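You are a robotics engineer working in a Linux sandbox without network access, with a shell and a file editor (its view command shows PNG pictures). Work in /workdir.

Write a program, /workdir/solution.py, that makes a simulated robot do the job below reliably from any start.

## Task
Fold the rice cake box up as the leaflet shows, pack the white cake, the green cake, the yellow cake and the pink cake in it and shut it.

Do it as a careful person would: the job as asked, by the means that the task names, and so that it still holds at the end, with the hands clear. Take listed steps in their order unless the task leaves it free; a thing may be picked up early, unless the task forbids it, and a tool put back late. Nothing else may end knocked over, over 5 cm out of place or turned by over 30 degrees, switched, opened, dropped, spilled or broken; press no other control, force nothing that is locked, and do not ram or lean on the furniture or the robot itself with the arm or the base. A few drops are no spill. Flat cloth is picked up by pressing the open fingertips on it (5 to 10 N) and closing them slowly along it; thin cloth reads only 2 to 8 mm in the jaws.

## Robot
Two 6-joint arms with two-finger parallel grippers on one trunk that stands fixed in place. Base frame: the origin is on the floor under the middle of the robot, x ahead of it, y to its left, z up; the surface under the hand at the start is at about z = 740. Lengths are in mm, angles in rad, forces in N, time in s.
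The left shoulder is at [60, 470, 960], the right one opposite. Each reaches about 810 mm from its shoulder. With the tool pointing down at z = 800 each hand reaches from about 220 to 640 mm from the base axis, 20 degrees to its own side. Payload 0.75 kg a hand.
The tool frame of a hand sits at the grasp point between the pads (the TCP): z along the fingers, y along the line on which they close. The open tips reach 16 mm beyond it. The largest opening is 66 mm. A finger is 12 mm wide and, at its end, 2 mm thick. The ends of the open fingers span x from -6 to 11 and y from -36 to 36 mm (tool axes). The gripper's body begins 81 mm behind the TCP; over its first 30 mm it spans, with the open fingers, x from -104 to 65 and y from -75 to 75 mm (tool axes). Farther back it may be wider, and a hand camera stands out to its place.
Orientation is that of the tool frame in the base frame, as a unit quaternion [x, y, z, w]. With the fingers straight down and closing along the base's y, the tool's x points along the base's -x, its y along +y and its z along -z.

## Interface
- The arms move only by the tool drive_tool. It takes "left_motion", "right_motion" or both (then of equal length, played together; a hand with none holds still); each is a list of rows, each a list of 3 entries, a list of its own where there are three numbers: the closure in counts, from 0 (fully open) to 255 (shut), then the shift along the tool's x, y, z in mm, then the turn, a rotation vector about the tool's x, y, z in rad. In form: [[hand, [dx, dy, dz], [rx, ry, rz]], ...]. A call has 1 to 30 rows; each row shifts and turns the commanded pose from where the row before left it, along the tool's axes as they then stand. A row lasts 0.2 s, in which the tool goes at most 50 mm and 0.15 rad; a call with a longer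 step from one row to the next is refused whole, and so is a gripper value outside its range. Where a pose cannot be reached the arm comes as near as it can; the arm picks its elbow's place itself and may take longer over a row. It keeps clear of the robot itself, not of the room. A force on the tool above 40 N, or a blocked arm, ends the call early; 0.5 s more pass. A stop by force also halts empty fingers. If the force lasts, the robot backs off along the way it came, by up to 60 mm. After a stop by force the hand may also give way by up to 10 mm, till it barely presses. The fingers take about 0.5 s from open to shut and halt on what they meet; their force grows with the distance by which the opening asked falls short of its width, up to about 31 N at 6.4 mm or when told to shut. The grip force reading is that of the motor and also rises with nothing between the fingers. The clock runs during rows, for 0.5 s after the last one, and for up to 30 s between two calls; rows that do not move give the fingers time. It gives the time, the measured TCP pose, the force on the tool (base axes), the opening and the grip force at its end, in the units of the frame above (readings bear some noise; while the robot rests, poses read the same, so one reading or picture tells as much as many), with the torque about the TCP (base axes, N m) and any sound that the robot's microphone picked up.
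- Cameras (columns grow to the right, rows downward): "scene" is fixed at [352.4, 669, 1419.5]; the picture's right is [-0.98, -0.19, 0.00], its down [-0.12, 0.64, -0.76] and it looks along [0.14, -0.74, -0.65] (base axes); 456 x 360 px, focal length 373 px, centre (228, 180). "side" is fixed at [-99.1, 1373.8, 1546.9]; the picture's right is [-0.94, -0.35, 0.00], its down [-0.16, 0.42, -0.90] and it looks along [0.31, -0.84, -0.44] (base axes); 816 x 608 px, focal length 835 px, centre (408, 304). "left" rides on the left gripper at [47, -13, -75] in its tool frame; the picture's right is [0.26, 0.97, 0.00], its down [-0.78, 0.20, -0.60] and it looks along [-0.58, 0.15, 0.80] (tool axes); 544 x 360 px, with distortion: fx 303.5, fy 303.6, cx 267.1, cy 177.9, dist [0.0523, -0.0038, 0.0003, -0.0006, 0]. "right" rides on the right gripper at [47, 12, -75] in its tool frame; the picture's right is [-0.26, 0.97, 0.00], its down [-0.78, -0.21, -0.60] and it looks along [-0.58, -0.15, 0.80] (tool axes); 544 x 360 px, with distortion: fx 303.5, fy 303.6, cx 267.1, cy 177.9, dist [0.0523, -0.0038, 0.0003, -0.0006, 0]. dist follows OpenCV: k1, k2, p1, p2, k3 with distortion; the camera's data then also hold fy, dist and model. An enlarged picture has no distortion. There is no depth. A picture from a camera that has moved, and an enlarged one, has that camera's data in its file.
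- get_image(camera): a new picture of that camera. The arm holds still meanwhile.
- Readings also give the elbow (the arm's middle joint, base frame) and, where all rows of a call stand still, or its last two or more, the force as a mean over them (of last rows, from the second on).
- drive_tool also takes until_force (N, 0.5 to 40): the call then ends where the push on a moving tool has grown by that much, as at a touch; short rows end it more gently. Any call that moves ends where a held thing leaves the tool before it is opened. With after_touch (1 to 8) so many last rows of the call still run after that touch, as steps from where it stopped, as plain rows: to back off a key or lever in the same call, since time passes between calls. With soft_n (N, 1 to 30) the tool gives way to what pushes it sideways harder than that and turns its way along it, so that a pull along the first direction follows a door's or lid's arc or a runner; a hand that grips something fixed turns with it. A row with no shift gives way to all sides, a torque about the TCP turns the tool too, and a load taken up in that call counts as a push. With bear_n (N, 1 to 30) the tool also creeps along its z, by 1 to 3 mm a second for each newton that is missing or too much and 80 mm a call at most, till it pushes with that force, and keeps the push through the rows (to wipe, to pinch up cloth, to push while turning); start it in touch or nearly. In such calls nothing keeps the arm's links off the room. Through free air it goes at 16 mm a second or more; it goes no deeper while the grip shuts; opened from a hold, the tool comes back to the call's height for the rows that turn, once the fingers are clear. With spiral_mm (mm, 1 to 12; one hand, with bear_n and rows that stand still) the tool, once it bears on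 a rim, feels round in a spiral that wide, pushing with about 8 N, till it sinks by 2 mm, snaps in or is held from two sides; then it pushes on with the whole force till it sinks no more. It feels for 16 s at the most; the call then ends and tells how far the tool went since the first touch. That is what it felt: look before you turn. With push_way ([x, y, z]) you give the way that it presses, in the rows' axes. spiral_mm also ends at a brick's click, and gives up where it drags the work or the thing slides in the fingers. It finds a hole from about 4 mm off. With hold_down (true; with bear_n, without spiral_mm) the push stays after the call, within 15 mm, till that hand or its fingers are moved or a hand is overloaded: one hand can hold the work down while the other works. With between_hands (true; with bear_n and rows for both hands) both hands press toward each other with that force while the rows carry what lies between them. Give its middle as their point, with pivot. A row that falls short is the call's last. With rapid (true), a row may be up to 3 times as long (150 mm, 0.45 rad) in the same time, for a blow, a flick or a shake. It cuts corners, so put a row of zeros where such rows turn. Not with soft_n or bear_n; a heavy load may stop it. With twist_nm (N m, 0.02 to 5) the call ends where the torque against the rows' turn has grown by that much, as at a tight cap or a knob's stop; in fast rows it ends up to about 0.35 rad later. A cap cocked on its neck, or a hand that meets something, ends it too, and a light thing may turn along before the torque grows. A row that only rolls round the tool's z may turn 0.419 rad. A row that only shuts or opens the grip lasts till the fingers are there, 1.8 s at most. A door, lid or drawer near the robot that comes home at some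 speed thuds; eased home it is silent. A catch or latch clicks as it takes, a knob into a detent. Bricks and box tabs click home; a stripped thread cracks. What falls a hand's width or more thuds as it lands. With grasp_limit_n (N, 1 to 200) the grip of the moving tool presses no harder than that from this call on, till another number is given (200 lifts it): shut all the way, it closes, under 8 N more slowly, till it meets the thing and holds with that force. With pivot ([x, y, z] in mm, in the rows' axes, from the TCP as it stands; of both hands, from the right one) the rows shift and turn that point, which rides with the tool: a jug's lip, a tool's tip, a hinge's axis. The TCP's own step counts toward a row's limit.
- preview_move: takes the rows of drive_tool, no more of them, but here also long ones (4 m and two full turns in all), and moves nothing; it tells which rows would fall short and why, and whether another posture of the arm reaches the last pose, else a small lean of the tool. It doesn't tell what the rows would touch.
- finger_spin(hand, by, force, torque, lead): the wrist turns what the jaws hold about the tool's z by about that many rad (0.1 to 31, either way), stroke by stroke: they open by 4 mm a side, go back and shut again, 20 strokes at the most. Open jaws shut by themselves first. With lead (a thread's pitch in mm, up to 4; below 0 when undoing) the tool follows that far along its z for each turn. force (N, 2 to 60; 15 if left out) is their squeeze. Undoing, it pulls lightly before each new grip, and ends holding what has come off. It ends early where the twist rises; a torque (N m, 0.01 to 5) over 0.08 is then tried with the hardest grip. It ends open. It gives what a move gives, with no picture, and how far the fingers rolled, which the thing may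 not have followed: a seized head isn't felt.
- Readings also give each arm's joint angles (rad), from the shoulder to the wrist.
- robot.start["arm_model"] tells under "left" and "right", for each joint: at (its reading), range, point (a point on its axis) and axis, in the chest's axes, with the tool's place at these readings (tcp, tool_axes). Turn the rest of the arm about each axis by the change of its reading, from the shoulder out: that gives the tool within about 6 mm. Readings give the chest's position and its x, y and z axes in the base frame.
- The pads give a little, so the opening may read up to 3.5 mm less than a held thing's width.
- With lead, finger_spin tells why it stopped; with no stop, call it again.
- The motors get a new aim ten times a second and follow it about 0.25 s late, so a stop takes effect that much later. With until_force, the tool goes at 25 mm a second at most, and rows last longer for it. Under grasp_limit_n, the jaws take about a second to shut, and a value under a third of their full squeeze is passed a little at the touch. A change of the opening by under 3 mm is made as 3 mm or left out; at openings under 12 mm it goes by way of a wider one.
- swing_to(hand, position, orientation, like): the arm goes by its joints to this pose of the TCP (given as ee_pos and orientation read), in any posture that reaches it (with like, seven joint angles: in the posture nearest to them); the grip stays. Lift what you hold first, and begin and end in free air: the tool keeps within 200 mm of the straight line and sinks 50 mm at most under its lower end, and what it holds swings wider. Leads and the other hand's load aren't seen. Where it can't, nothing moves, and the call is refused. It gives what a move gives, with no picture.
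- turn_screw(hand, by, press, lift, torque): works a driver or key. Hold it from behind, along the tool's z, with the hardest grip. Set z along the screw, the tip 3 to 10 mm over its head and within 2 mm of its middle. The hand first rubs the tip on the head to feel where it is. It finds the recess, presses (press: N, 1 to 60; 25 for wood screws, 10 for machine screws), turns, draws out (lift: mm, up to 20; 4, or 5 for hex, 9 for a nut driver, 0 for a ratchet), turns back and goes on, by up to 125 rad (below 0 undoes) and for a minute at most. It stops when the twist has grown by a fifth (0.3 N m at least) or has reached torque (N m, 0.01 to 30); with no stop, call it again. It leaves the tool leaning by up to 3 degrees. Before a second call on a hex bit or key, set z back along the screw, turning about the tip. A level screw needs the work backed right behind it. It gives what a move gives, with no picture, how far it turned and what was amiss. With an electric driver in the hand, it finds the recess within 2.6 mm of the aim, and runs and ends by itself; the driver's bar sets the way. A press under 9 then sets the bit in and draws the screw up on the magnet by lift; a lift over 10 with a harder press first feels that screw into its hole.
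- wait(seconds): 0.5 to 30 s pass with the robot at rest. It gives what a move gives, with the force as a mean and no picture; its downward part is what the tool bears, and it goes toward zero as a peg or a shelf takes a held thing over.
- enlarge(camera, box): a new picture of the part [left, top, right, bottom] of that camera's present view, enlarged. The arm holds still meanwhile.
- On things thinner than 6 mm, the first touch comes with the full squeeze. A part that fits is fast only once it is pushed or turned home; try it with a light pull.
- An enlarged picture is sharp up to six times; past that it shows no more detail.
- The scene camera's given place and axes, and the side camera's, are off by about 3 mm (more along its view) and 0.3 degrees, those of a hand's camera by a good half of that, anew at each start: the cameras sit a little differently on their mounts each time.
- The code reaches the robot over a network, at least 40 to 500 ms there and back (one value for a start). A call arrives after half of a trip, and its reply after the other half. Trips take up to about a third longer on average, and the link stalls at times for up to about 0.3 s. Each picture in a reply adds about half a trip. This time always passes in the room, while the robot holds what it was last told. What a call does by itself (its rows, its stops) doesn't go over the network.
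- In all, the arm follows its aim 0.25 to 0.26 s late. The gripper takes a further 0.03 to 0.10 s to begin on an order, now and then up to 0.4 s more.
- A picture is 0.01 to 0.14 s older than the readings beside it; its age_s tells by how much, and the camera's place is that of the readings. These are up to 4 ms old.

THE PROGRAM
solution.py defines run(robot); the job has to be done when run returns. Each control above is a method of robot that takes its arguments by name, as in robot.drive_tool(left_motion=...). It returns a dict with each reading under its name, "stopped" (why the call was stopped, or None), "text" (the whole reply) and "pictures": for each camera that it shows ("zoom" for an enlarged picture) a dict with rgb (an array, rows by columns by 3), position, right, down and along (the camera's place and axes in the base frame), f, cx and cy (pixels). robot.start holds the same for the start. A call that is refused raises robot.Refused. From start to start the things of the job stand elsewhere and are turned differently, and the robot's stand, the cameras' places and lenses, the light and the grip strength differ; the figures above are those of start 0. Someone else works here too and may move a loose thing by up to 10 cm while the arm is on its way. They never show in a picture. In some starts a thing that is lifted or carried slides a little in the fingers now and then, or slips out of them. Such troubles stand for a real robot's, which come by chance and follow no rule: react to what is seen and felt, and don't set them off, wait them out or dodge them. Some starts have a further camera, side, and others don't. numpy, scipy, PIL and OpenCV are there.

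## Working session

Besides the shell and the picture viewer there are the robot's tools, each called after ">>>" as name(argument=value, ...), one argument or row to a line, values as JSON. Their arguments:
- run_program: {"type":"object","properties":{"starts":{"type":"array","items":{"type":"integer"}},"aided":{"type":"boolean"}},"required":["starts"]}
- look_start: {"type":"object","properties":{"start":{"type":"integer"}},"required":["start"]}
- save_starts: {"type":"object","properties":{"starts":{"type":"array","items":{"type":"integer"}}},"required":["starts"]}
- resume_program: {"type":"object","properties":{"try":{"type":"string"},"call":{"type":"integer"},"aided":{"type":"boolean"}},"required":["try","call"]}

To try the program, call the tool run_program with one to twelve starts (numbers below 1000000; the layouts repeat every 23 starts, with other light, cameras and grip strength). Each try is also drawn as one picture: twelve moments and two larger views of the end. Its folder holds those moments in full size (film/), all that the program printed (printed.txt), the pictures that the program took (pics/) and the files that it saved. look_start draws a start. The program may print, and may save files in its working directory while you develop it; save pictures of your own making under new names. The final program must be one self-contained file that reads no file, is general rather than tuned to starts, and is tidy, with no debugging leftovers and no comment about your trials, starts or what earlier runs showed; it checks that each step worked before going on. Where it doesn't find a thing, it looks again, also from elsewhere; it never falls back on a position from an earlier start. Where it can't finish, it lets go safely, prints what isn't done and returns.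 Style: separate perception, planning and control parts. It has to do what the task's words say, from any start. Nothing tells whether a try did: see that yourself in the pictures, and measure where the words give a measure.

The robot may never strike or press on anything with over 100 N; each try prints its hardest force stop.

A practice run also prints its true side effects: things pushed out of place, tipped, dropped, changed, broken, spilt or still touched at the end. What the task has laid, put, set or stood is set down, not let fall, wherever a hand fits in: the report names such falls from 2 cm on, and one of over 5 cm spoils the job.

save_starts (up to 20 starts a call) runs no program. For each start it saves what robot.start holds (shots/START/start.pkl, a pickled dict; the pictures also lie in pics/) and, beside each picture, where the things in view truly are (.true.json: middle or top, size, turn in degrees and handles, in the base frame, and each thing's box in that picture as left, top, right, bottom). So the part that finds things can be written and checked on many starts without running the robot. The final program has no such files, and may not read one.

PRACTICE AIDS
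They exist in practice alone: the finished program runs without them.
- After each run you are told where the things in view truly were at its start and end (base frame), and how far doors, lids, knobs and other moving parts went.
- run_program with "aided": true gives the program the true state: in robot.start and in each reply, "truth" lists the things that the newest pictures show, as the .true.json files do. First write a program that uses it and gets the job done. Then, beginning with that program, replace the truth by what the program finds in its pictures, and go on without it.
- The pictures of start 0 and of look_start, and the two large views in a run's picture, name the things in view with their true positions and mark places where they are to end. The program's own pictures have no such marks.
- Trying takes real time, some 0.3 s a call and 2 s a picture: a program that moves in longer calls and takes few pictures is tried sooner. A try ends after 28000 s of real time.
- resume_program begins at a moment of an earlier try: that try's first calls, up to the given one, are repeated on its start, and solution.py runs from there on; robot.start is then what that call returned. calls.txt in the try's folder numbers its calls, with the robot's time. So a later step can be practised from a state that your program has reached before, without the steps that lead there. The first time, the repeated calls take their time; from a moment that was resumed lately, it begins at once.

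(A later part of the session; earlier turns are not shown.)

```bash
cd /workdir; ls dev runs; wc -l dev/*.py
```

```text
dev:
__pycache__
base.py
boxm.py
cal1.py
cal2.py
core.py
dry.py
fric.py
kin.py
last.sh
mont.py
steps.py

runs:
003_start2
004_start2
005_start0
006_start10
007_start14
008_start14
009_start14
010_start14
011_start14
012_start14
013_start14
014_start14
015_start14
016_start1
017_start1
018_start1
019_start1
020_start1
021_start1
022_start1
023_start1
024_start1
025_start1
   67 dev/base.py
  132 dev/boxm.py
   36 dev/cal1.py
   32 dev/cal2.py
  298 dev/core.py
   21 dev/dry.py
   23 dev/fric.py
   29 dev/kin.py
   16 dev/mont.py
   51 dev/steps.py
  705 total
```

```bash
cd /workdir; cat dev/boxm.py; cat dev/core.py
```

```text
import numpy as np, cv2
from scipy.spatial.transform import Rotation as Rot
CARD=3.0
def _mirror(half): return half+[(u,-v) for u,v in half[::-1]]
def _panels():
    P={}
    def add(name,parent,pivot,axis,poly,inner):
        P[name]=dict(parent=parent,pivot=np.array([*pivot,CARD/2]),axis=np.array([*axis,0.]),poly=np.array(poly,float),inner=set(inner))
    add('base',None,(0,0),(1,0),[(-81.8,86.5),(81.5,86.5),(81.5,-86.5),(-81.8,-86.5)],[0,1,2,3])
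    add('front','base',(-81.8,0),(0,1),_mirror([(-130.8,88),(-81.8,88)]),[1,3])
    add('top','front',(-130.8,0),(0,1),_mirror([(-137.9,84.5),(-130.8,84.5)]),[1,3])
    add('inner','top',(-137.9,0),(0,1),_mirror([(-184.5,29.5),(-187.5,31.5),(-187.5,64),(-184.5,66),(-184.5,81.5),(-137.9,84.5)]),[5])
    add('back','base',(81.5,0),(0,-1),_mirror([(81.5,87),(130.7,87)]),[1,3])
    add('lid','back',(130.7,0),(0,-1),_mirror([(130.7,82.4),(283.5,82.4)]),[0,1,2,3])
    add('flap','lid',(283.5,0),(0,-1),_mirror([(283.5,77.2),(324.3,66)]),[3])
    for s,n in((1,'L'),(-1,'R')):
        m=lambda pts:[(u,s*v) for u,v in pts]
        add('side'+n,'base',(0,s*86.5),(s,0),m([(-78.2,86.5),(-78.2,135.8),(78.2,135.8),(78.2,86.5)]),[0,2,3])
        add('fear'+n,'side'+n,(-78.2,0),(0,1),m([(-78.2,89.7),(-138.2,89.7),(-138.2,123.8),(-118,134),(-78.2,134)]),[4])
        add('bear'+n,'side'+n,(78.2,0),(0,-1),m([(78.2,89.7),(134.5,89.7),(134.5,124),(114.7,134),(78.2,134)]),[4])
        add('wing'+n,'lid',(0,s*82),(s,0),m([(137.3,82),(139,90),(144,98.5),(153,106.5),(166,115),(182,123.6),(260.5,123.6),(276.5,82)]),[7])
    return P
PANELS=_panels(); NAMES=list(PANELS); JOINTS=NAMES[1:]
TRUTH={'front':'front wall','top':'wall top','inner':'inner wall','back':'back wall','lid':'lid','flap':'lid flap','sideL':'left side','sideR':'right side','fearL':'left front ear','fearR':'right front ear','bearL':'left back ear','bearR':'right back ear','wingL':'left lid wing','wingR':'right lid wing'}
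def rotv(v): return cv2.Rodrigues(np.asarray(v,float))[0]
def pose4(R,p):
    T=np.eye(4);T[:3,:3]=R;T[:3,3]=p;return T
def box_T(x,y,deg,z=740.): return pose4(rotv([0,0,np.radians(deg)]),[x,y,z])
def tf(T,p): return np.asarray(p,float)@T[:3,:3].T+T[:3,3]
def panel_poses(T,ang):
    out={'base':T}
    for n in JOINTS:
        p=PANELS[n];R=rotv(p['axis']*np.radians(ang.get(n,0.)))
        out[n]=out[p['parent']]@pose4(R,p['pivot']-R@p['pivot'])
    return out
def chain(n):
    c=[]
    while n!='base': c.append(n);n=PANELS[n]['parent']
    return c
def inside(poly,q):
    a=poly;b=np.roll(poly,-1,0);x=q[:,0:1];y=q[:,1:2]
    dy=b[:,1]-a[:,1];dy=np.where(np.abs(dy)<1e-9,1e-9,dy)
    return (((a[:,1]>y)!=(b[:,1]>y))&(x<a[:,0]+(y-a[:,1])*(b[:,0]-a[:,0])/dy)).sum(1)%2==1
def _samples(step=5.):
    S=[]
    for k,n in enumerate(NAMES):
        poly=PANELS[n]['poly'];area=np.sum(poly[:,0]*np.roll(poly[:,1],-1)-poly[:,1]*np.roll(poly[:,0],-1))
        for i in range(len(poly)):
            if i in PANELS[n]['inner']: continue
            a,b=poly[i],poly[(i+1)%len(poly)];L=np.linalg.norm(b-a)
            if L<6: continue
            t=(b-a)/L;o=np.sign(area)*np.array([t[1],-t[0]]);m=max(1,int(L/step))
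            for j in range(m): S.append([k,*(a+t*(1.5+(L-3)*(j+.5)/m)),*t,*o])
    return np.array(S)
SAMPLES=_samples()
class Cam:
    def __init__(s,pic):
        s.rgb=pic['rgb'];s.f=pic['f'];s.fy=pic.get('fy',pic['f']);s.cx=pic['cx'];s.cy=pic['cy'];s.dist=np.array(pic.get('dist',[0]*5),float)
        R=np.column_stack([pic['right'],pic['down'],pic['along']]);u,_,vt=np.linalg.svd(R)
        s.T=pose4(u@vt,pic['position']);s.T0=s.T.copy()
    def project(s,P,T=None):
        T=s.T if T is None else T
        q=(np.asarray(P,float)-T[:3,3])@T[:3,:3];z=np.maximum(q[...,2],1e-3);x=q[...,0]/z;y=q[...,1]/z
        r2=np.minimum(x*x+y*y,4);k1,k2,p1,p2,k3=s.dist;g=1+k1*r2+k2*r2*r2
        return np.stack([s.cx-.5+s.f*(x*g+2*p1*x*y+p2*(r2+2*x*x)),s.cy-.5+s.fy*(y*g+p1*(r2+2*y*y)+2*p2*x*y)],-1),q[...,2]
def hits(poses,eye,P,own):
    """ray parameter (1 = at P) of every panel hit, inf where missed"""
    out=np.full((len(P),len(NAMES)),np.inf)
    for k,n in enumerate(NAMES):
        Ti=np.linalg.inv(poses[n]);e=tf(Ti,eye);q=tf(Ti,P);d=q-e
        t=(CARD/2-e[2])/np.where(np.abs(d[:,2])<1e-9,1e-9,d[:,2])
        ok=(t>0)&inside(PANELS[n]['poly'],e[:2]+t[:,None]*d[:,:2])&(own!=k)
        out[ok,k]=t[ok]
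    return out
def outline(cam,poses):
    """silhouette samples: panel index, local point, world point, tangent, outward, on-table flag"""
    eye=cam.T[:3,3];k=SAMPLES[:,0].astype(int);Ts=np.array([poses[n] for n in NAMES])[k];R=Ts[:,:3,:3]
    loc=np.c_[SAMPLES[:,1:3],np.full(len(k),CARD/2)];P=np.einsum('nij,nj->ni',R,loc)+Ts[:,:3,3]
    t=np.einsum('nij,nj->ni',R[:,:,:2],SAMPLES[:,3:5]);o=np.einsum('nij,nj->ni',R[:,:,:2],SAMPLES[:,5:7]);nz=R[:,:,2]
    view=eye-P;dist=np.linalg.norm(view,axis=1);view/=dist[:,None]
    up=np.sign(np.sum(view*nz,1));face=np.sum(view*o,1)>0
    dz=np.where(face,-up,up)*CARD/2;loc[:,2]+=dz;P=P+nz*dz[:,None]
    out=np.cross(t,view);out/=np.linalg.norm(out,axis=1)[:,None]+1e-9;out*=np.sign(np.sum(out*o,1))[:,None]
    H=hits(poses,eye,P+out*2.5,k);H0=hits(poses,eye,P-out*1.0,k)
    vis=(H.min(1)>1-2/dist)&(H0.min(1)>1-4/dist)
    table=~np.isfinite(H.min(1))&~np.isfinite(hits(poses,eye,P+out*6,k).min(1))
    gapb=(H.min(1)-1)*dist
    return dict(k=k,loc=loc,P=P,t=t,out=out,vis=vis,table=table,behind=gapb)
def draw(cam,poses,scale=1,img=None,col=(255,0,255)):
    im=cv2.resize(cam.rgb,None,fx=scale,fy=scale,interpolation=cv2.INTER_CUBIC) if img is None else img
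    o=outline(cam,poses);px,z=cam.project(o['P'])
    for p,v,tb,zz in zip(px,o['vis'],o['table'],z):
        if v and zz>10 and np.abs(p).max()<3000: cv2.circle(im,(int((p[0]+.5)*scale),int((p[1]+.5)*scale)),1,col if tb else (0,0,255),-1)
    return im
def truth_state(things):
    T={t['name']:t for t in things};b=T['rice cake box']
    ang={n:T['rice cake box '+t]['now'] for n,t in TRUTH.items() if 'rice cake box '+t in T}
    return b['centre'],b['yaw']+90,b['tilt'],ang
def features(rgb):
    f=cv2.GaussianBlur(rgb.astype('f4'),(0,0),.7)+12
    L=np.log(f);return np.dstack([L[...,0]-L[...,1],np.log(f.mean(2))]).astype('f4')
def fit_flat(cam,T,ang={},ranges=(40,24,12,6,4,3)):
    """camera pose from the card-on-table outline"""
    poses=panel_poses(T,ang);F=features(cam.rgb);Hh,W=F.shape[:2]
    for rg in ranges:
        o=outline(cam,poses);px,z=cam.project(o['P']);n=cam.project(o['P']+o['out'])[0]-px;tt=cam.project(o['P']+o['t'])[0]-px
        tt/=np.linalg.norm(tt,axis=1)[:,None]+1e-9;nn=np.c_[-tt[:,1],tt[:,0]];nn*=np.sign(np.sum(nn*n,1))[:,None]
        ok=o['vis']&o['table']&(z>30)&(px[:,0]>4)&(px[:,0]<W-5)&(px[:,1]>4)&(px[:,1]<Hh-5)
        P,px,nn,tt=o['P'][ok],px[ok],nn[ok],tt[ok]
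        if len(P)<10: return None
        w=3 if rg>6 else 2
        s=np.arange(-rg-w,rg+w+.1,1.);prof=0
        for a in(-2,0,2):
            g=(px+tt*a)[:,None]+nn[:,None]*s[None,:,None]
            prof=prof+cv2.remap(F,g[...,0].astype('f4'),g[...,1].astype('f4'),cv2.INTER_LINEAR,borderMode=cv2.BORDER_REPLICATE)/3
        c=np.cumsum(np.pad(prof,((0,0),(1,0),(0,0))),1);m=len(s)
        i=np.arange(w,m-w);a=(c[:,i]-c[:,i-w])/w;b=(c[:,i+w+1]-c[:,i+1])/w
        sc=(a-b)[...,0];sc=np.where((a[...,1]>3.9)&(b[...,1]>3.9),sc,0)
        sc2=sc*(1-.3*np.abs(s[i])/rg);j=sc2.argmax(1);r=np.arange(len(j));best=sc[r,j]
        j0=np.clip(j,1,len(i)-2);den=sc[r,j0-1]-2*sc[r,j0]+sc[r,j0+1];sub=np.clip(.5*(sc[r,j0-1]-sc[r,j0+1])/np.where(den<-1e-6,den,-1e9),-1,1)
        d=s[i][j]+sub;good=best>.05
        P,tgt,nn=P[good],(px+nn*d[:,None])[good],nn[good]
        if len(P)<10: return None
        for it in range(6):
            res=np.sum((cam.project(P)[0]-tgt)*nn,1);J=np.zeros((len(P),6))
            for a in range(6):
                e=np.zeros(6);e[a]=1e-3 if a>2 else .1
                J[:,a]=(np.sum((cam.project(P,cam.T@pose4(rotv(e[3:]),e[:3]))[0]-tgt)*nn,1)-res)/e[a]
            sg=max(.6,rg/4*(.8**it));wt=1/(1+(res/sg)**2)/sg**2
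            D=np.linalg.inv(cam.T0)@cam.T;x0=np.r_[D[:3,3],cv2.Rodrigues(D[:3,:3])[0].ravel()];pw=1/np.array([12,12,12,.08,.08,.08])**2
            Hs=(J.T*wt)@J+np.diag(pw);e=-np.linalg.solve(Hs,(J.T*wt)@res+pw*x0);cam.T=cam.T@pose4(rotv(e[3:]),e[:3])
    return dict(n=len(P),inl=int((np.abs(res)<1.2).sum()),rms=float(np.median(np.abs(res))),cov=np.linalg.inv(Hs))
import numpy as np, cv2, pickle, time
from boxm import *
from kin import IDX
from scipy.spatial.transform import Rotation as Rot
A=lambda *x: np.array(x,float)
def unit(v): v=np.asarray(v,float); return v/np.linalg.norm(v)
def frame(z,y):
    z=unit(z); y=np.asarray(y,float); y=unit(y-z*(y@z)); return np.column_stack([np.cross(y,z),y,z])
def rot(axis,deg): return rotv(unit(axis)*np.radians(deg))
def logR(R): return Rot.from_matrix(R).as_rotvec()
def inv(T): return pose4(T[:3,:3].T,-T[:3,:3].T@T[:3,3])
def small(x): return pose4(rotv(x[3:]),x[:3])
def about(x,c): R=rotv(x[3:]); return pose4(R,c-R@c+x[:3])
def twists(R,c):
    """world twists [v at origin, w] of shifts along and turns about the axes R through c"""
    return np.vstack([np.c_[R.T,np.zeros((3,3))],np.c_[np.cross(c,R.T),R.T]])
DOWN=frame([0,0,-1],[0,1,0]);TIP=16.
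LOG=open('log.txt','a')
def log(*a): print(*[np.round(x,1).tolist() if isinstance(x,np.ndarray) else (round(float(x),2) if isinstance(x,(float,np.floating)) else x) for x in a],file=LOG,flush=True)
class Kin:
    def __init__(s,m,chest):
        s.at=np.array(m['at'])[IDX];s.range=np.array(m['range'])[IDX];s.pt=np.array(m['point'])[IDX]+chest
        s.ax=np.array(m['axis'])[IDX];s.ax/=np.linalg.norm(s.ax,axis=1)[:,None]
        u,_,vt=np.linalg.svd(np.array(m['tool_axes']).T);s.tool=pose4(u@vt,np.array(m['tcp'])+chest)
    def chain(s,q):
        R=np.eye(3);p=np.zeros(3);pts=np.empty((6,3));axs=np.empty((6,3))
        for i in range(6):
            pts[i]=R@s.pt[i]+p;axs[i]=R@s.ax[i];R=R@rotv(s.ax[i]*(q[i]-s.at[i]));p=pts[i]-R@s.pt[i]
        return pose4(R,p)@s.tool,pts,axs
    def fk(s,q): return s.chain(q)[0]
    def ik(s,T,q,n=30):
        q=np.array(q,float)
        for i in range(n):
            C,p,a=s.chain(q);e=np.r_[T[:3,3]-C[:3,3],200*cv2.Rodrigues(T[:3,:3]@C[:3,:3].T)[0].ravel()];err=np.linalg.norm(e)
            if err<.03: break
            J=np.vstack([np.cross(a,C[:3,3]-p).T,200*a.T]);dq=np.linalg.solve(J.T@J+np.eye(6)*(4+3*err),J.T@e)
            q=np.clip(q+dq*min(1,.4/np.abs(dq).max()),s.range[:,0]+.03,s.range[:,1]-.03)
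        return q,err
HANDS=('left','right')
SL={'box':slice(0,6),'ang':slice(6,20),'scene':slice(20,26),'side':slice(26,32)}
for _i,_h in enumerate(HANDS):
    for _j,_k in enumerate(('off','mount','base','local')): SL[_h+_k]=slice(32+24*_i+6*_j,38+24*_i+6*_j)
LOCAL=A(1.2,1.2,1.2,.005,.005,.005)
ANC=np.array([[j in chain(n) for j in JOINTS] for n in NAMES],float)
class Est:
    def __init__(s,kin):
        s.kin=kin;s.x=np.zeros(80);sd=np.zeros(80);s.lastq={}
        sd[SL['box']]=[30,30,.2,.001,.001,.2];sd[SL['ang']]=.002
        for c in('scene','side'): sd[SL[c]]=[3,3,4,.005,.005,.005]
        for h in HANDS:
            sd[SL[h+'off']]=[.02,.015,.02,.05,.04,.05];sd[SL[h+'mount']]=[1.3,1.3,1.3,.003,.003,.003];sd[SL[h+'base']]=[2,2,2,.004,.004,.002];sd[SL[h+'local']]=LOCAL
        s.P=np.diag(sd**2)
    def box(s):
        b=s.x[:6];return pose4(rotv([b[3],b[4],0])@rotv([0,0,b[5]]),b[:3]+[0,0,740])
    def angles(s): return dict(zip(JOINTS,np.degrees(s.x[SL['ang']])))
    def poses(s): return panel_poses(s.box(),s.angles())
    def reset(s,i,val,sd):
        s.P[i,:]=0;s.P[:,i]=0;s.P[i,i]=sd**2;s.x[i]=val
    def set_box(s,x,y,deg,sd=10,sdeg=3):
        for i,v,d in((0,x,sd),(1,y,sd),(5,np.radians(deg),np.radians(sdeg))): s.reset(i,v,d)
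    def loosen(s,mm,deg):
        for i,d in((0,mm),(1,mm),(5,np.radians(deg))): s.P[i,i]+=d*d
    def set_angle(s,n,deg,sd): s.reset(6+JOINTS.index(n),np.radians(deg),np.radians(sd))
    def sd(s,n): i=6+JOINTS.index(n);return np.degrees(np.sqrt(s.P[i,i]))
    def tool(s,h,q):
        K=s.kin[h];return about(s.x[SL[h+'base']],K.pt[1])@K.fk(q+s.x[SL[h+'off']])@small(s.x[SL[h+'local']])
    def joints(s,h,T,q):
        K=s.kin[h];off=s.x[SL[h+'off']];rg=K.range;K.range=rg+off[:,None]
        q,e=K.ik(inv(about(s.x[SL[h+'base']],K.pt[1]))@T@inv(small(s.x[SL[h+'local']])),q+off);K.range=rg;return q-off,e
    def moved(s,h,q):
        if h in s.lastq:
            rho=np.exp(-np.linalg.norm((q-s.lastq[h])*[1.5,1.5,1.5,.7,.7,.7])/.7);i=SL[h+'local']
            s.x[i]*=rho;s.P[i,:]*=rho;s.P[:,i]*=rho;s.P[i,i]+=np.diag(LOCAL**2*(1-rho**2))
        s.lastq[h]=q
    def place(s,cam):
        """sets cam.T from the state; gives the twists of the camera for every state entry"""
        W=np.zeros((80,6));h=cam.name
        if h in HANDS:
            K=s.kin[h];B=about(s.x[SL[h+'base']],K.pt[1]);T,p,a=K.chain(cam.q+s.x[SL[h+'off']]);T=B@T@small(s.x[SL[h+'local']])
            cam.tool=T;cam.T=T@inv(K.fk(cam.q))@cam.T0@small(s.x[SL[h+'mount']])
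            W[SL[h+'off']]=np.c_[np.cross(p,a),a];W[SL[h+'base']]=twists(np.eye(3),K.pt[1]);W[SL[h+'local']]=twists(T[:3,:3],T[:3,3]);W[SL[h+'mount']]=twists(cam.T[:3,:3],cam.T[:3,3])
        else:
            cam.T=cam.T0@small(s.x[SL[h]]);W[SL[h]]=twists(cam.T[:3,:3],cam.T[:3,3])
        return W
    def jacobian(s,cam,W,poses,k,P,nn):
        px=cam.project(P)[0];g=np.stack([np.sum((cam.project(P+e*.1)[0]-px)*nn,1)*10 for e in np.eye(3)],1);G=np.c_[g,np.cross(P,g)]
        W=-W;W[SL['box']]=twists(np.eye(3),poses['base'][:3,3])
        for i,n in enumerate(JOINTS):
            a=poses[n][:3,:3]@PANELS[n]['axis'];W[6+i]=np.r_[np.cross(tf(poses[n],PANELS[n]['pivot']),a),a]
        J=G@W.T;J[:,SL['ang']]*=ANC[k];return px,J
    def update(s,cams,rounds=7,maxr=45):
        x0=s.x.copy();P0=s.P.copy();P0i=np.linalg.inv(P0);Pc=P0.copy();info={}
        for cam in cams: cam.F=features(cam.rgb)
        for rd in range(rounds):
            ms=[];poses=s.poses();cap=max(2.5,maxr*.55**rd)
            for cam in cams:
                m=s.match(cam,poses,P0,cap)
                if m: ms.append((cam,m))
            if not ms: s.x=x0;return dict(n=0,inl=0,of=0)
            for it in range(4):
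                Hs=P0i.copy();b=P0i@(s.x-x0);poses=s.poses();Ts=np.array([poses[n] for n in NAMES]);R=[]
                for cam,m in ms:
                    W=s.place(cam);T=Ts[m['k']];P=np.einsum('nij,nj->ni',T[:,:3,:3],m['loc'])+T[:,:3,3]
                    px,J=s.jacobian(cam,W,poses,m['k'],P,m['nn']);res=np.sum((px-m['tgt'])*m['nn'],1)
                    sg=np.maximum(m['sg'],m['rg']/4*.75**it);wt=m['w']/(1+(res/sg)**2)**2/sg**2*.5
                    Hs+=(J.T*wt)@J;b+=(J.T*wt)@res;R.append(np.abs(res)/m['sg']);cam.match=dict(m,res=res)
                s.x=s.x-np.linalg.solve(Hs,b)
        for cam in cams: s.place(cam)
        Pn=np.linalg.inv(Hs);s.P=(Pn+Pn.T)/2;R=np.concatenate(R);d=s.x-x0
        return dict(n=len(R),inl=int((R<1.5).sum()),of=sum(m['of'] for c,m in ms),chi=float(np.sqrt(d@P0i@d)))
    def match(s,cam,poses,P0,cap):
        W=s.place(cam);o=outline(cam,poses);Hh,Wd=cam.F.shape[:2]
        px,z=cam.project(o['P']);n=cam.project(o['P']+o['out'])[0]-px;tt=cam.project(o['P']+o['t'])[0]-px;fore=np.linalg.norm(tt,axis=1)
        tt/=fore[:,None]+1e-9;nn=np.c_[-tt[:,1],tt[:,0]];nn*=np.sign(np.sum(nn*n,1))[:,None];scale=cam.f/np.maximum(z,1)
        ok=o['vis']&(o['table']|(o['behind']>8))&(z>30)&(px[:,0]>4)&(px[:,0]<Wd-5)&(px[:,1]>4)&(px[:,1]<Hh-5)&(fore>.25*scale)
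        if ok.sum()<5: return None
        k,loc,P,px,nn,tt,tb,scale=[a[ok] for a in(o['k'],o['loc'],o['P'],px,nn,tt,o['table'],scale)]
        _,J=s.jacobian(cam,W,poses,k,P,nn);rg=np.clip(3*np.sqrt(np.einsum('ij,jk,ik->i',J,P0,J))+1.5,2.5,cap);R=int(np.ceil(rg.max()))
        w=3 if cap>6 else 2;t=np.arange(-R-w,R+w+.1);prof=0
        for a in(-2,0,2):
            g=((px+tt*a)[:,None]+nn[:,None]*t[None,:,None]).astype('f4')
            prof=prof+cv2.remap(cam.F,g[...,0],g[...,1],cv2.INTER_LINEAR,borderMode=cv2.BORDER_REPLICATE)/3
        c=np.cumsum(np.pad(prof,((0,0),(1,0),(0,0))),1);i=np.arange(w,len(t)-w);a=(c[:,i]-c[:,i-w])/w;b=(c[:,i+w+1]-c[:,i+1])/w;t=t[i]
        lit=(a[...,1]>3.9)&(b[...,1]>3.9)
        sc=np.where(tb[:,None],(a-b)[...,0]/.05,np.abs(a-b)[...,1]/.08*((a[...,0]>.02)&(b[...,0]>.02)))*lit
        j=(np.minimum(sc,3+.1*sc)*(1-.35*np.abs(t)/rg[:,None])*(np.abs(t)<=rg[:,None])).argmax(1);r=np.arange(len(j))
        for _ in range(2):
            j=np.clip(j,1,len(t)-2);j=j+np.argmax(np.c_[sc[r,j-1],sc[r,j]+1e-6,sc[r,j+1]],1)-1
        j=np.clip(j,1,len(t)-2);den=sc[r,j-1]-2*sc[r,j]+sc[r,j+1]
        d=t[j]+np.clip(.5*(sc[r,j-1]-sc[r,j+1])/np.where(den<-1e-6,den,-1e9),-1,1);good=sc[r,j]>1
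        seen=int(lit[:,len(t)//2].sum())
        if good.sum()<5: return None
        sg=np.hypot(.5,np.where(tb,.3,1.2)*scale)
        return dict(k=k[good],loc=loc[good],nn=nn[good],tgt=(px+nn*d[:,None])[good],rg=rg[good],sg=sg[good],w=np.where(tb,1,.5 if cap<15 else .1)[good],of=seen)
KP=A(43,265,227,10,37,10)*1000
FRIC=A(5,11,10,4,3,6)*1e-3
def sag(K,q): return np.zeros(6)
class Arm:
    def __init__(s,h,bot):
        s.h=h;r=bot.r;s.cmd=pose4(Rot.from_quat(r[h+'_orientation']).as_matrix(),r[h+'_ee_pos']);s.q=np.array(r[h+'_joint angles'])[IDX]
        s.lead=np.zeros(6);s.bias=np.zeros(6);s.grip=0;s.force=np.zeros(6)
class Bot:
    def __init__(s,robot):
        s.robot=robot;s.r=robot.start;s.n=0;s.shots=[];s.truth=None
        s.kin={h:Kin(robot.start['arm_model'][h],np.array(robot.start['chest position'])) for h in HANDS}
        s.est=Est(s.kin);s.arm={h:Arm(h,s) for h in HANDS}
        s.cams={k:dict({a:b for a,b in v.items() if a!='rgb'},shape=v['rgb'].shape[:2]) for k,v in robot.start['pictures'].items()}
    def __getstate__(s): return {k:({a:b for a,b in v.items() if a!='pictures'} if k=='r' else [] if k=='shots' else v) for k,v in s.__dict__.items() if k!='robot'}
    def mark(s): pickle.dump(s,open(f'state{s.n}.pkl','wb'));log('MARK',s.n,'t',s.r['time_s'])
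    def call(s,name,**k):
        r=getattr(s.robot,name)(**k);s.n+=1
        if 'left_ee_pos' in r: s.r=r
        if r.get('truth'): s.truth=r['truth']
        for line in r['text'].split('\n'):
            if 'sound' in line or 'heard' in line or 'short' in line or 'click' in line: log('   >>',s.n,line)
        return r
    def q(s,h): return np.array(s.r[h+'_joint angles'])[IDX]
    def true(s,h):
        q=s.q(h);return s.est.tool(h,q)
    def tip(s,h): return tf(s.true(h),[0,0,TIP])
    def btip(s,h): return tf(inv(s.est.box()),s.tip(h))
    def aim(s,h):
        T=s.est.tool(h,s.arm[h].q);return tf(T,[0,0,TIP]),T[:3,:3]
    def resync(s,h):
        a=s.arm[h];g=a.grip;s.arm[h]=Arm(h,s);s.arm[h].grip=g
    def drive(s,step=30,turn=.12,hold=0,ff=1.,learn=0,fstep=2.5,**k):
        """waypoints (tip, R, grip) in the true base frame"""
        paths={h:k.pop(h) for h in HANDS if h in k};m=max(len(p) for p in paths.values());seq={h:[] for h in paths}
        cur={h:(*s.aim(h),s.arm[h].grip,np.r_[s.arm[h].force,0,0,0][:6]) for h in paths}
        for i in range(m):
            tg={};n=1
            for h,pth in paths.items():
                w=tuple(pth[min(i,len(pth)-1)])+(None,None,None);p0,R0,g0,f0=cur[h];f=f0 if w[3] is None else np.r_[np.zeros(3)+w[3],0,0,0] if np.size(w[3])<6 else np.array(w[3],float)
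                p=p0 if w[0] is None else np.array(w[0],float);R=R0 if w[1] is None else w[1];g=g0 if w[2] is None else w[2]
                rv=logR(R0.T@R);tg[h]=(p,R,g,rv,f);n=max(n,int(np.ceil(np.linalg.norm((f-f0)[:3])/fstep-1e-3)),int(np.ceil(np.linalg.norm(p-p0)/step-1e-3)),int(np.ceil(np.linalg.norm(rv)/turn-1e-3)))
            for h in paths:
                p0,R0,g0,f0=cur[h];p,R,g,rv,f=tg[h]
                for j in range(1,n+1):
                    Rj=R0@rotv(rv*j/n);seq[h].append((pose4(Rj,p0+(p-p0)*j/n-Rj[:,2]*TIP),int(round(g0+(g-g0)*j/n)),f0+(f-f0)*j/n))
                cur[h]=(p,R,g,f)
        plan={}
        for h in paths:
            a=s.arm[h];q,lead,C=a.q,a.lead,a.cmd;plan[h]=[]
            for T,g,f in seq[h]+seq[h][-1:]*hold:
                qn,e=s.est.joints(h,T,q)
                if e>3: raise RuntimeError(f'unreachable {h} {T[:3,3].round()} {e:.0f} {np.degrees(qn).round()}')
                if np.abs(qn-q).max()>.5: log('!! joint jump',h,np.degrees(q),np.degrees(qn))
                lead=np.clip(lead+(qn-q)*3,-FRIC*ff,FRIC*ff);q=qn;N=s.kin[h].fk(q+lead-a.bias-sag(s.kin[h],q)+s.yielding(h,q).T@f/KP);D=inv(C)@N
                d=D[:3,3];rv=logR(D[:3,:3]);d=d*min(1,49.5/(np.linalg.norm(d)+1e-9));rv=rv*min(1,.149/(np.linalg.norm(rv)+1e-9))
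                C=C@pose4(rotv(rv),d);plan[h].append(([g,d.tolist(),rv.tolist()],q,lead,C,f))
        N=len(plan[h]);s.trace=[{h:plan[h][i][1] for h in paths} for i in range(N)]
        for a0 in range(0,N,30):
            r=s.call('drive_tool',**{h+'_motion':[p[0] for p in plan[h][a0:a0+30]] for h in paths},**k)
            for h in paths:
                a=s.arm[h];row,a.q,a.lead,a.cmd,a.force=plan[h][min(a0+30,N)-1];a.grip=row[0]
                with open('servo.txt','a') as fh: print(int(h=='right'),int(bool(r['stopped'])),int(a0+30>=N),*np.r_[a.q,a.lead,a.bias,a.force,s.q(h),sag(s.kin[h],a.q)].round(5),file=fh)
            if r['stopped']:
                log('STOP',s.n,r['stopped'])
                for h in paths: s.resync(h)
                return r
        for h in paths:
            if learn: s.learn(h,learn)
        return r
    def yielding(s,h,q):
        T,p,a=s.kin[h].chain(q+s.est.x[SL[h+'off']]);return np.r_[np.cross(a,tf(T,[0,0,TIP])-p).T,a.T]
    def learn(s,h,gain):
        a=s.arm[h];a.bias=a.bias+gain*(s.q(h)-a.q)
    def settle(s,hs,gain=.8):
        for h in hs:
            a=s.arm[h];e=s.q(h)-a.q;a.bias=a.bias+gain*e;a.lead=np.where(e*a.lead>0,np.where(np.abs(e)>.004,-a.lead,a.lead),a.lead)
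        return s.drive(**{h:[(None,)] for h in hs})
    def swing(s,h,tip,R,q0=None):
        a=s.arm[h];q,e=s.est.joints(h,pose4(R,tip-R[:,2]*TIP),a.q if q0 is None else q0);T=s.kin[h].fk(q)
        r=s.call('swing_to',hand=h,position=T[:3,3].tolist(),orientation=Rot.from_matrix(T[:3,:3]).as_quat().tolist(),like=np.insert(q,2,0).tolist())
        s.resync(h);return r
    def show(s,h,tag=''):
        p,R=s.aim(h);T=s.true(h);Rb=s.est.box()[:3,:3]
        log(s.n,tag,h[0],'tip',s.btip(h),'err',Rb.T@(s.tip(h)-p),'F',Rb.T@np.array(s.r.get(h+'_mean force',s.r[h+'_wrist_force'])),'gap',s.r[h+'_finger_gap'],'q',np.degrees(s.q(h)).round().astype(int).tolist())
    def picture(s,name,centre=None,half=170):
        if centre is None: pic=s.call('get_image',camera=name)['pictures'][name]
        else:
            c=s.cams[name];d=np.asarray(centre,float)-c['position'];z=d@c['along']
            x=c['cx']+c['f']*(d@c['right'])/z;y=c['cy']+c['f']*(d@c['down'])/z;H,W=c['shape'];w=min(W/2,c['f']*half/z);h=w*H/W
            x=np.clip(x,w,W-w);y=np.clip(y,h,H-h)
            pic=s.call('enlarge',camera=name,box=[int(round(v)) for v in(x-w,y-h,x+w,y+h)])['pictures']['zoom']
        return s.camera(name,pic)
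    def camera(s,name,pic):
        cam=Cam(pic);cam.name=name;cam.n=s.n
        if name in HANDS: cam.q=s.q(name);s.est.moved(name,cam.q)
        return cam
    def look(s,*names,half=170,at=(0,0,20),fit=True,tag=''):
        cams=[s.picture(n,None if n in HANDS else tf(s.est.box(),at),half) for n in names]
        pickle.dump(dict(est=s.est,cams=cams,truth=s.truth),open(f'look{s.n}.pkl','wb'))
        res=s.est.update(cams) if fit else None
        for c in cams:
            s.est.place(c);im=draw(c,s.est.poses()) if fit else c.rgb;cv2.imwrite(f'v{c.n:03d}_{c.name}.png',im[...,::-1])
        b=s.est.x;msg=[s.n,tag,names,res and {k:round(v,1) for k,v in res.items()},'box',A(b[0],b[1],np.degrees(b[5]))] if fit else [s.n,tag]
        if s.truth:
            try:
                c,yaw,tilt,ang=truth_state(s.truth['things'] if isinstance(s.truth,dict) else s.truth);e=s.est.angles()
                msg+=['TRUE',c,yaw,tilt,' '.join(f'{n}={a:.0f}'+(f'({e[n]:.0f})' if fit else '') for n,a in ang.items() if abs(a)>.6 or abs(e[n])>2)]
            except KeyError: pass
        log(*msg);return res
    def W(s,*p): return tf(s.est.box(),p)
    def D(s,*d): return s.est.box()[:3,:3]@A(*d)
def load(robot,path):
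    b=pickle.load(open('/workdir/runs/'+path,'rb'));b.robot=robot;b.n=0;return b

def arc(b,hinge,out,pts):
    """points (angle, radius) round a hinge point, box frame -> world"""
    return [b.W(*(A(*hinge)+r*(np.cos(np.radians(t))*A(*out)+np.sin(np.radians(t))*A(0,0,1)))) for t,r in pts]
def hand_spheres(h,grip):
    """x,y,z,r in the tool frame"""
    g=33*(1-grip/255);S=[]
    for s in(1,-1):
        for d,xs,r in((3,(-3,3),2.5),(12,(-5,5),4),(24,(-6,6),6.5),(38,(-8,8),8.5),(54,(-11,13),10.5),(72,(-14,2,21),11),(88,(-10,14),11)):
            for x in xs: S.append((x,s*(g+d*.078+r-(1.5 if d<20 else .5)),TIP-d,r))
        for y in(20,42,63):
            S+=[(x,s*y,z,12) for x,z in((-8,-89),(12,-89),(-12,-104),(18,-104))]
    S+=[(47,-13 if h=='left' else 13,-75,14),(33,-13 if h=='left' else 13,-85,8),(0,0,-98,24),(-8,0,-128,30),(-8,0,-155,30),(-48,0,-128,16),(0,0,-190,33)]
    S+=[(x,y,z,17) for y in(-9,9) for x,z in((-72,-108),(-90,-116),(-66,-128),(-84,-134))]
    return np.array(S,float)
def body(b,h,q,grip):
    K=b.kin[h];T,p,a=K.chain(q+b.est.x[SL[h+'off']]);S=hand_spheres(h,grip)
    fore=p[2]+(p[4]-p[2])*np.linspace(0,1,9)[:,None]
    return np.r_[tf(T,S[:,:3]),fore],np.r_[S[:,3],np.full(9,33.)]
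def box_gap(P,lo,hi):
    d=np.maximum(np.maximum(lo-P,P-hi),0);return np.linalg.norm(d,axis=1)+np.minimum(np.maximum(lo-P,P-hi).max(1),0)
def gaps(b,h,q,grip,oq=None):
    P,r=body(b,h,q,grip);o='left' if h=='right' else 'right';Q,rq=body(b,o,b.arm[o].q if oq is None else oq,b.arm[o].grip)
    return dict(stand=(box_gap(P,A(-400,-600,793),A(180,600,833))-r).min(),table=(P[:,2]-740-r)[r>6].min(),arm=(np.linalg.norm(P[:,None]-Q[None],axis=2)-r[:,None]-rq[None]).min())
def solve(b,h,tip,R):
    K=b.kin[h];T=pose4(R,tip-R[:,2]*TIP);w=tip-R[:,2]*216;d=w-K.pt[1];best=None
    q1=np.arctan2(d[1],d[0])*K.ax[0][2]
    for q6 in(-2,0,2):
        for q4 in(0,-1,1):
            q,e=b.est.joints(h,T,A(q1,.5,1.4,q4,.9,q6))
            if e<1:
                c=abs(q[3])+(q[4]<0)*1+.1*abs(q[5]-b.arm[h].q[5])
                if best is None or c<best[0]: best=(c,q)
                break
    if best is None: raise RuntimeError(f'no posture {h} {tip.round()}')
    return best[1]
def travel(b,learn=.6,lift=0,**goals):
    """joint-space move; goals: hand=(tip,R,grip)"""
    qs={h:solve(b,h,g[0],g[1]) for h,g in goals.items()};n=max(int(np.abs(qs[h]-b.arm[h].q).max()/.1)+1 for h in goals);P={}
    for h,g in goals.items():
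        P[h]=[]
        for t in np.linspace(0,1,n+1)[1:]:
            T=b.est.tool(h,b.arm[h].q+(qs[h]-b.arm[h].q)*t);p=tf(T,[0,0,TIP]);p0=b.aim(h)[0]
            p[2]=max(p[2],p0[2]+(g[0][2]-p0[2])*t+lift*np.sin(np.pi*t)**.6);P[h].append((p,T[:3,:3],g[2] if len(g)>2 else None))
    return b.drive(step=45,turn=.14,learn=learn,**P)

def tip_for(b,p,R,grip,side):
    """centre of the tips when the inner edge of finger `side` (+1/-1 along tool y) is at p"""
    return p-R[:,1]*side*33*(1-grip/255)
def polar(b,t,out,rad=0,tan=0):
    t=np.radians(t);o=A(*out);z=A(0,0,1);return b.D(*(rad*(np.cos(t)*o+np.sin(t)*z)+tan*(np.cos(t)*z-np.sin(t)*o)))
```

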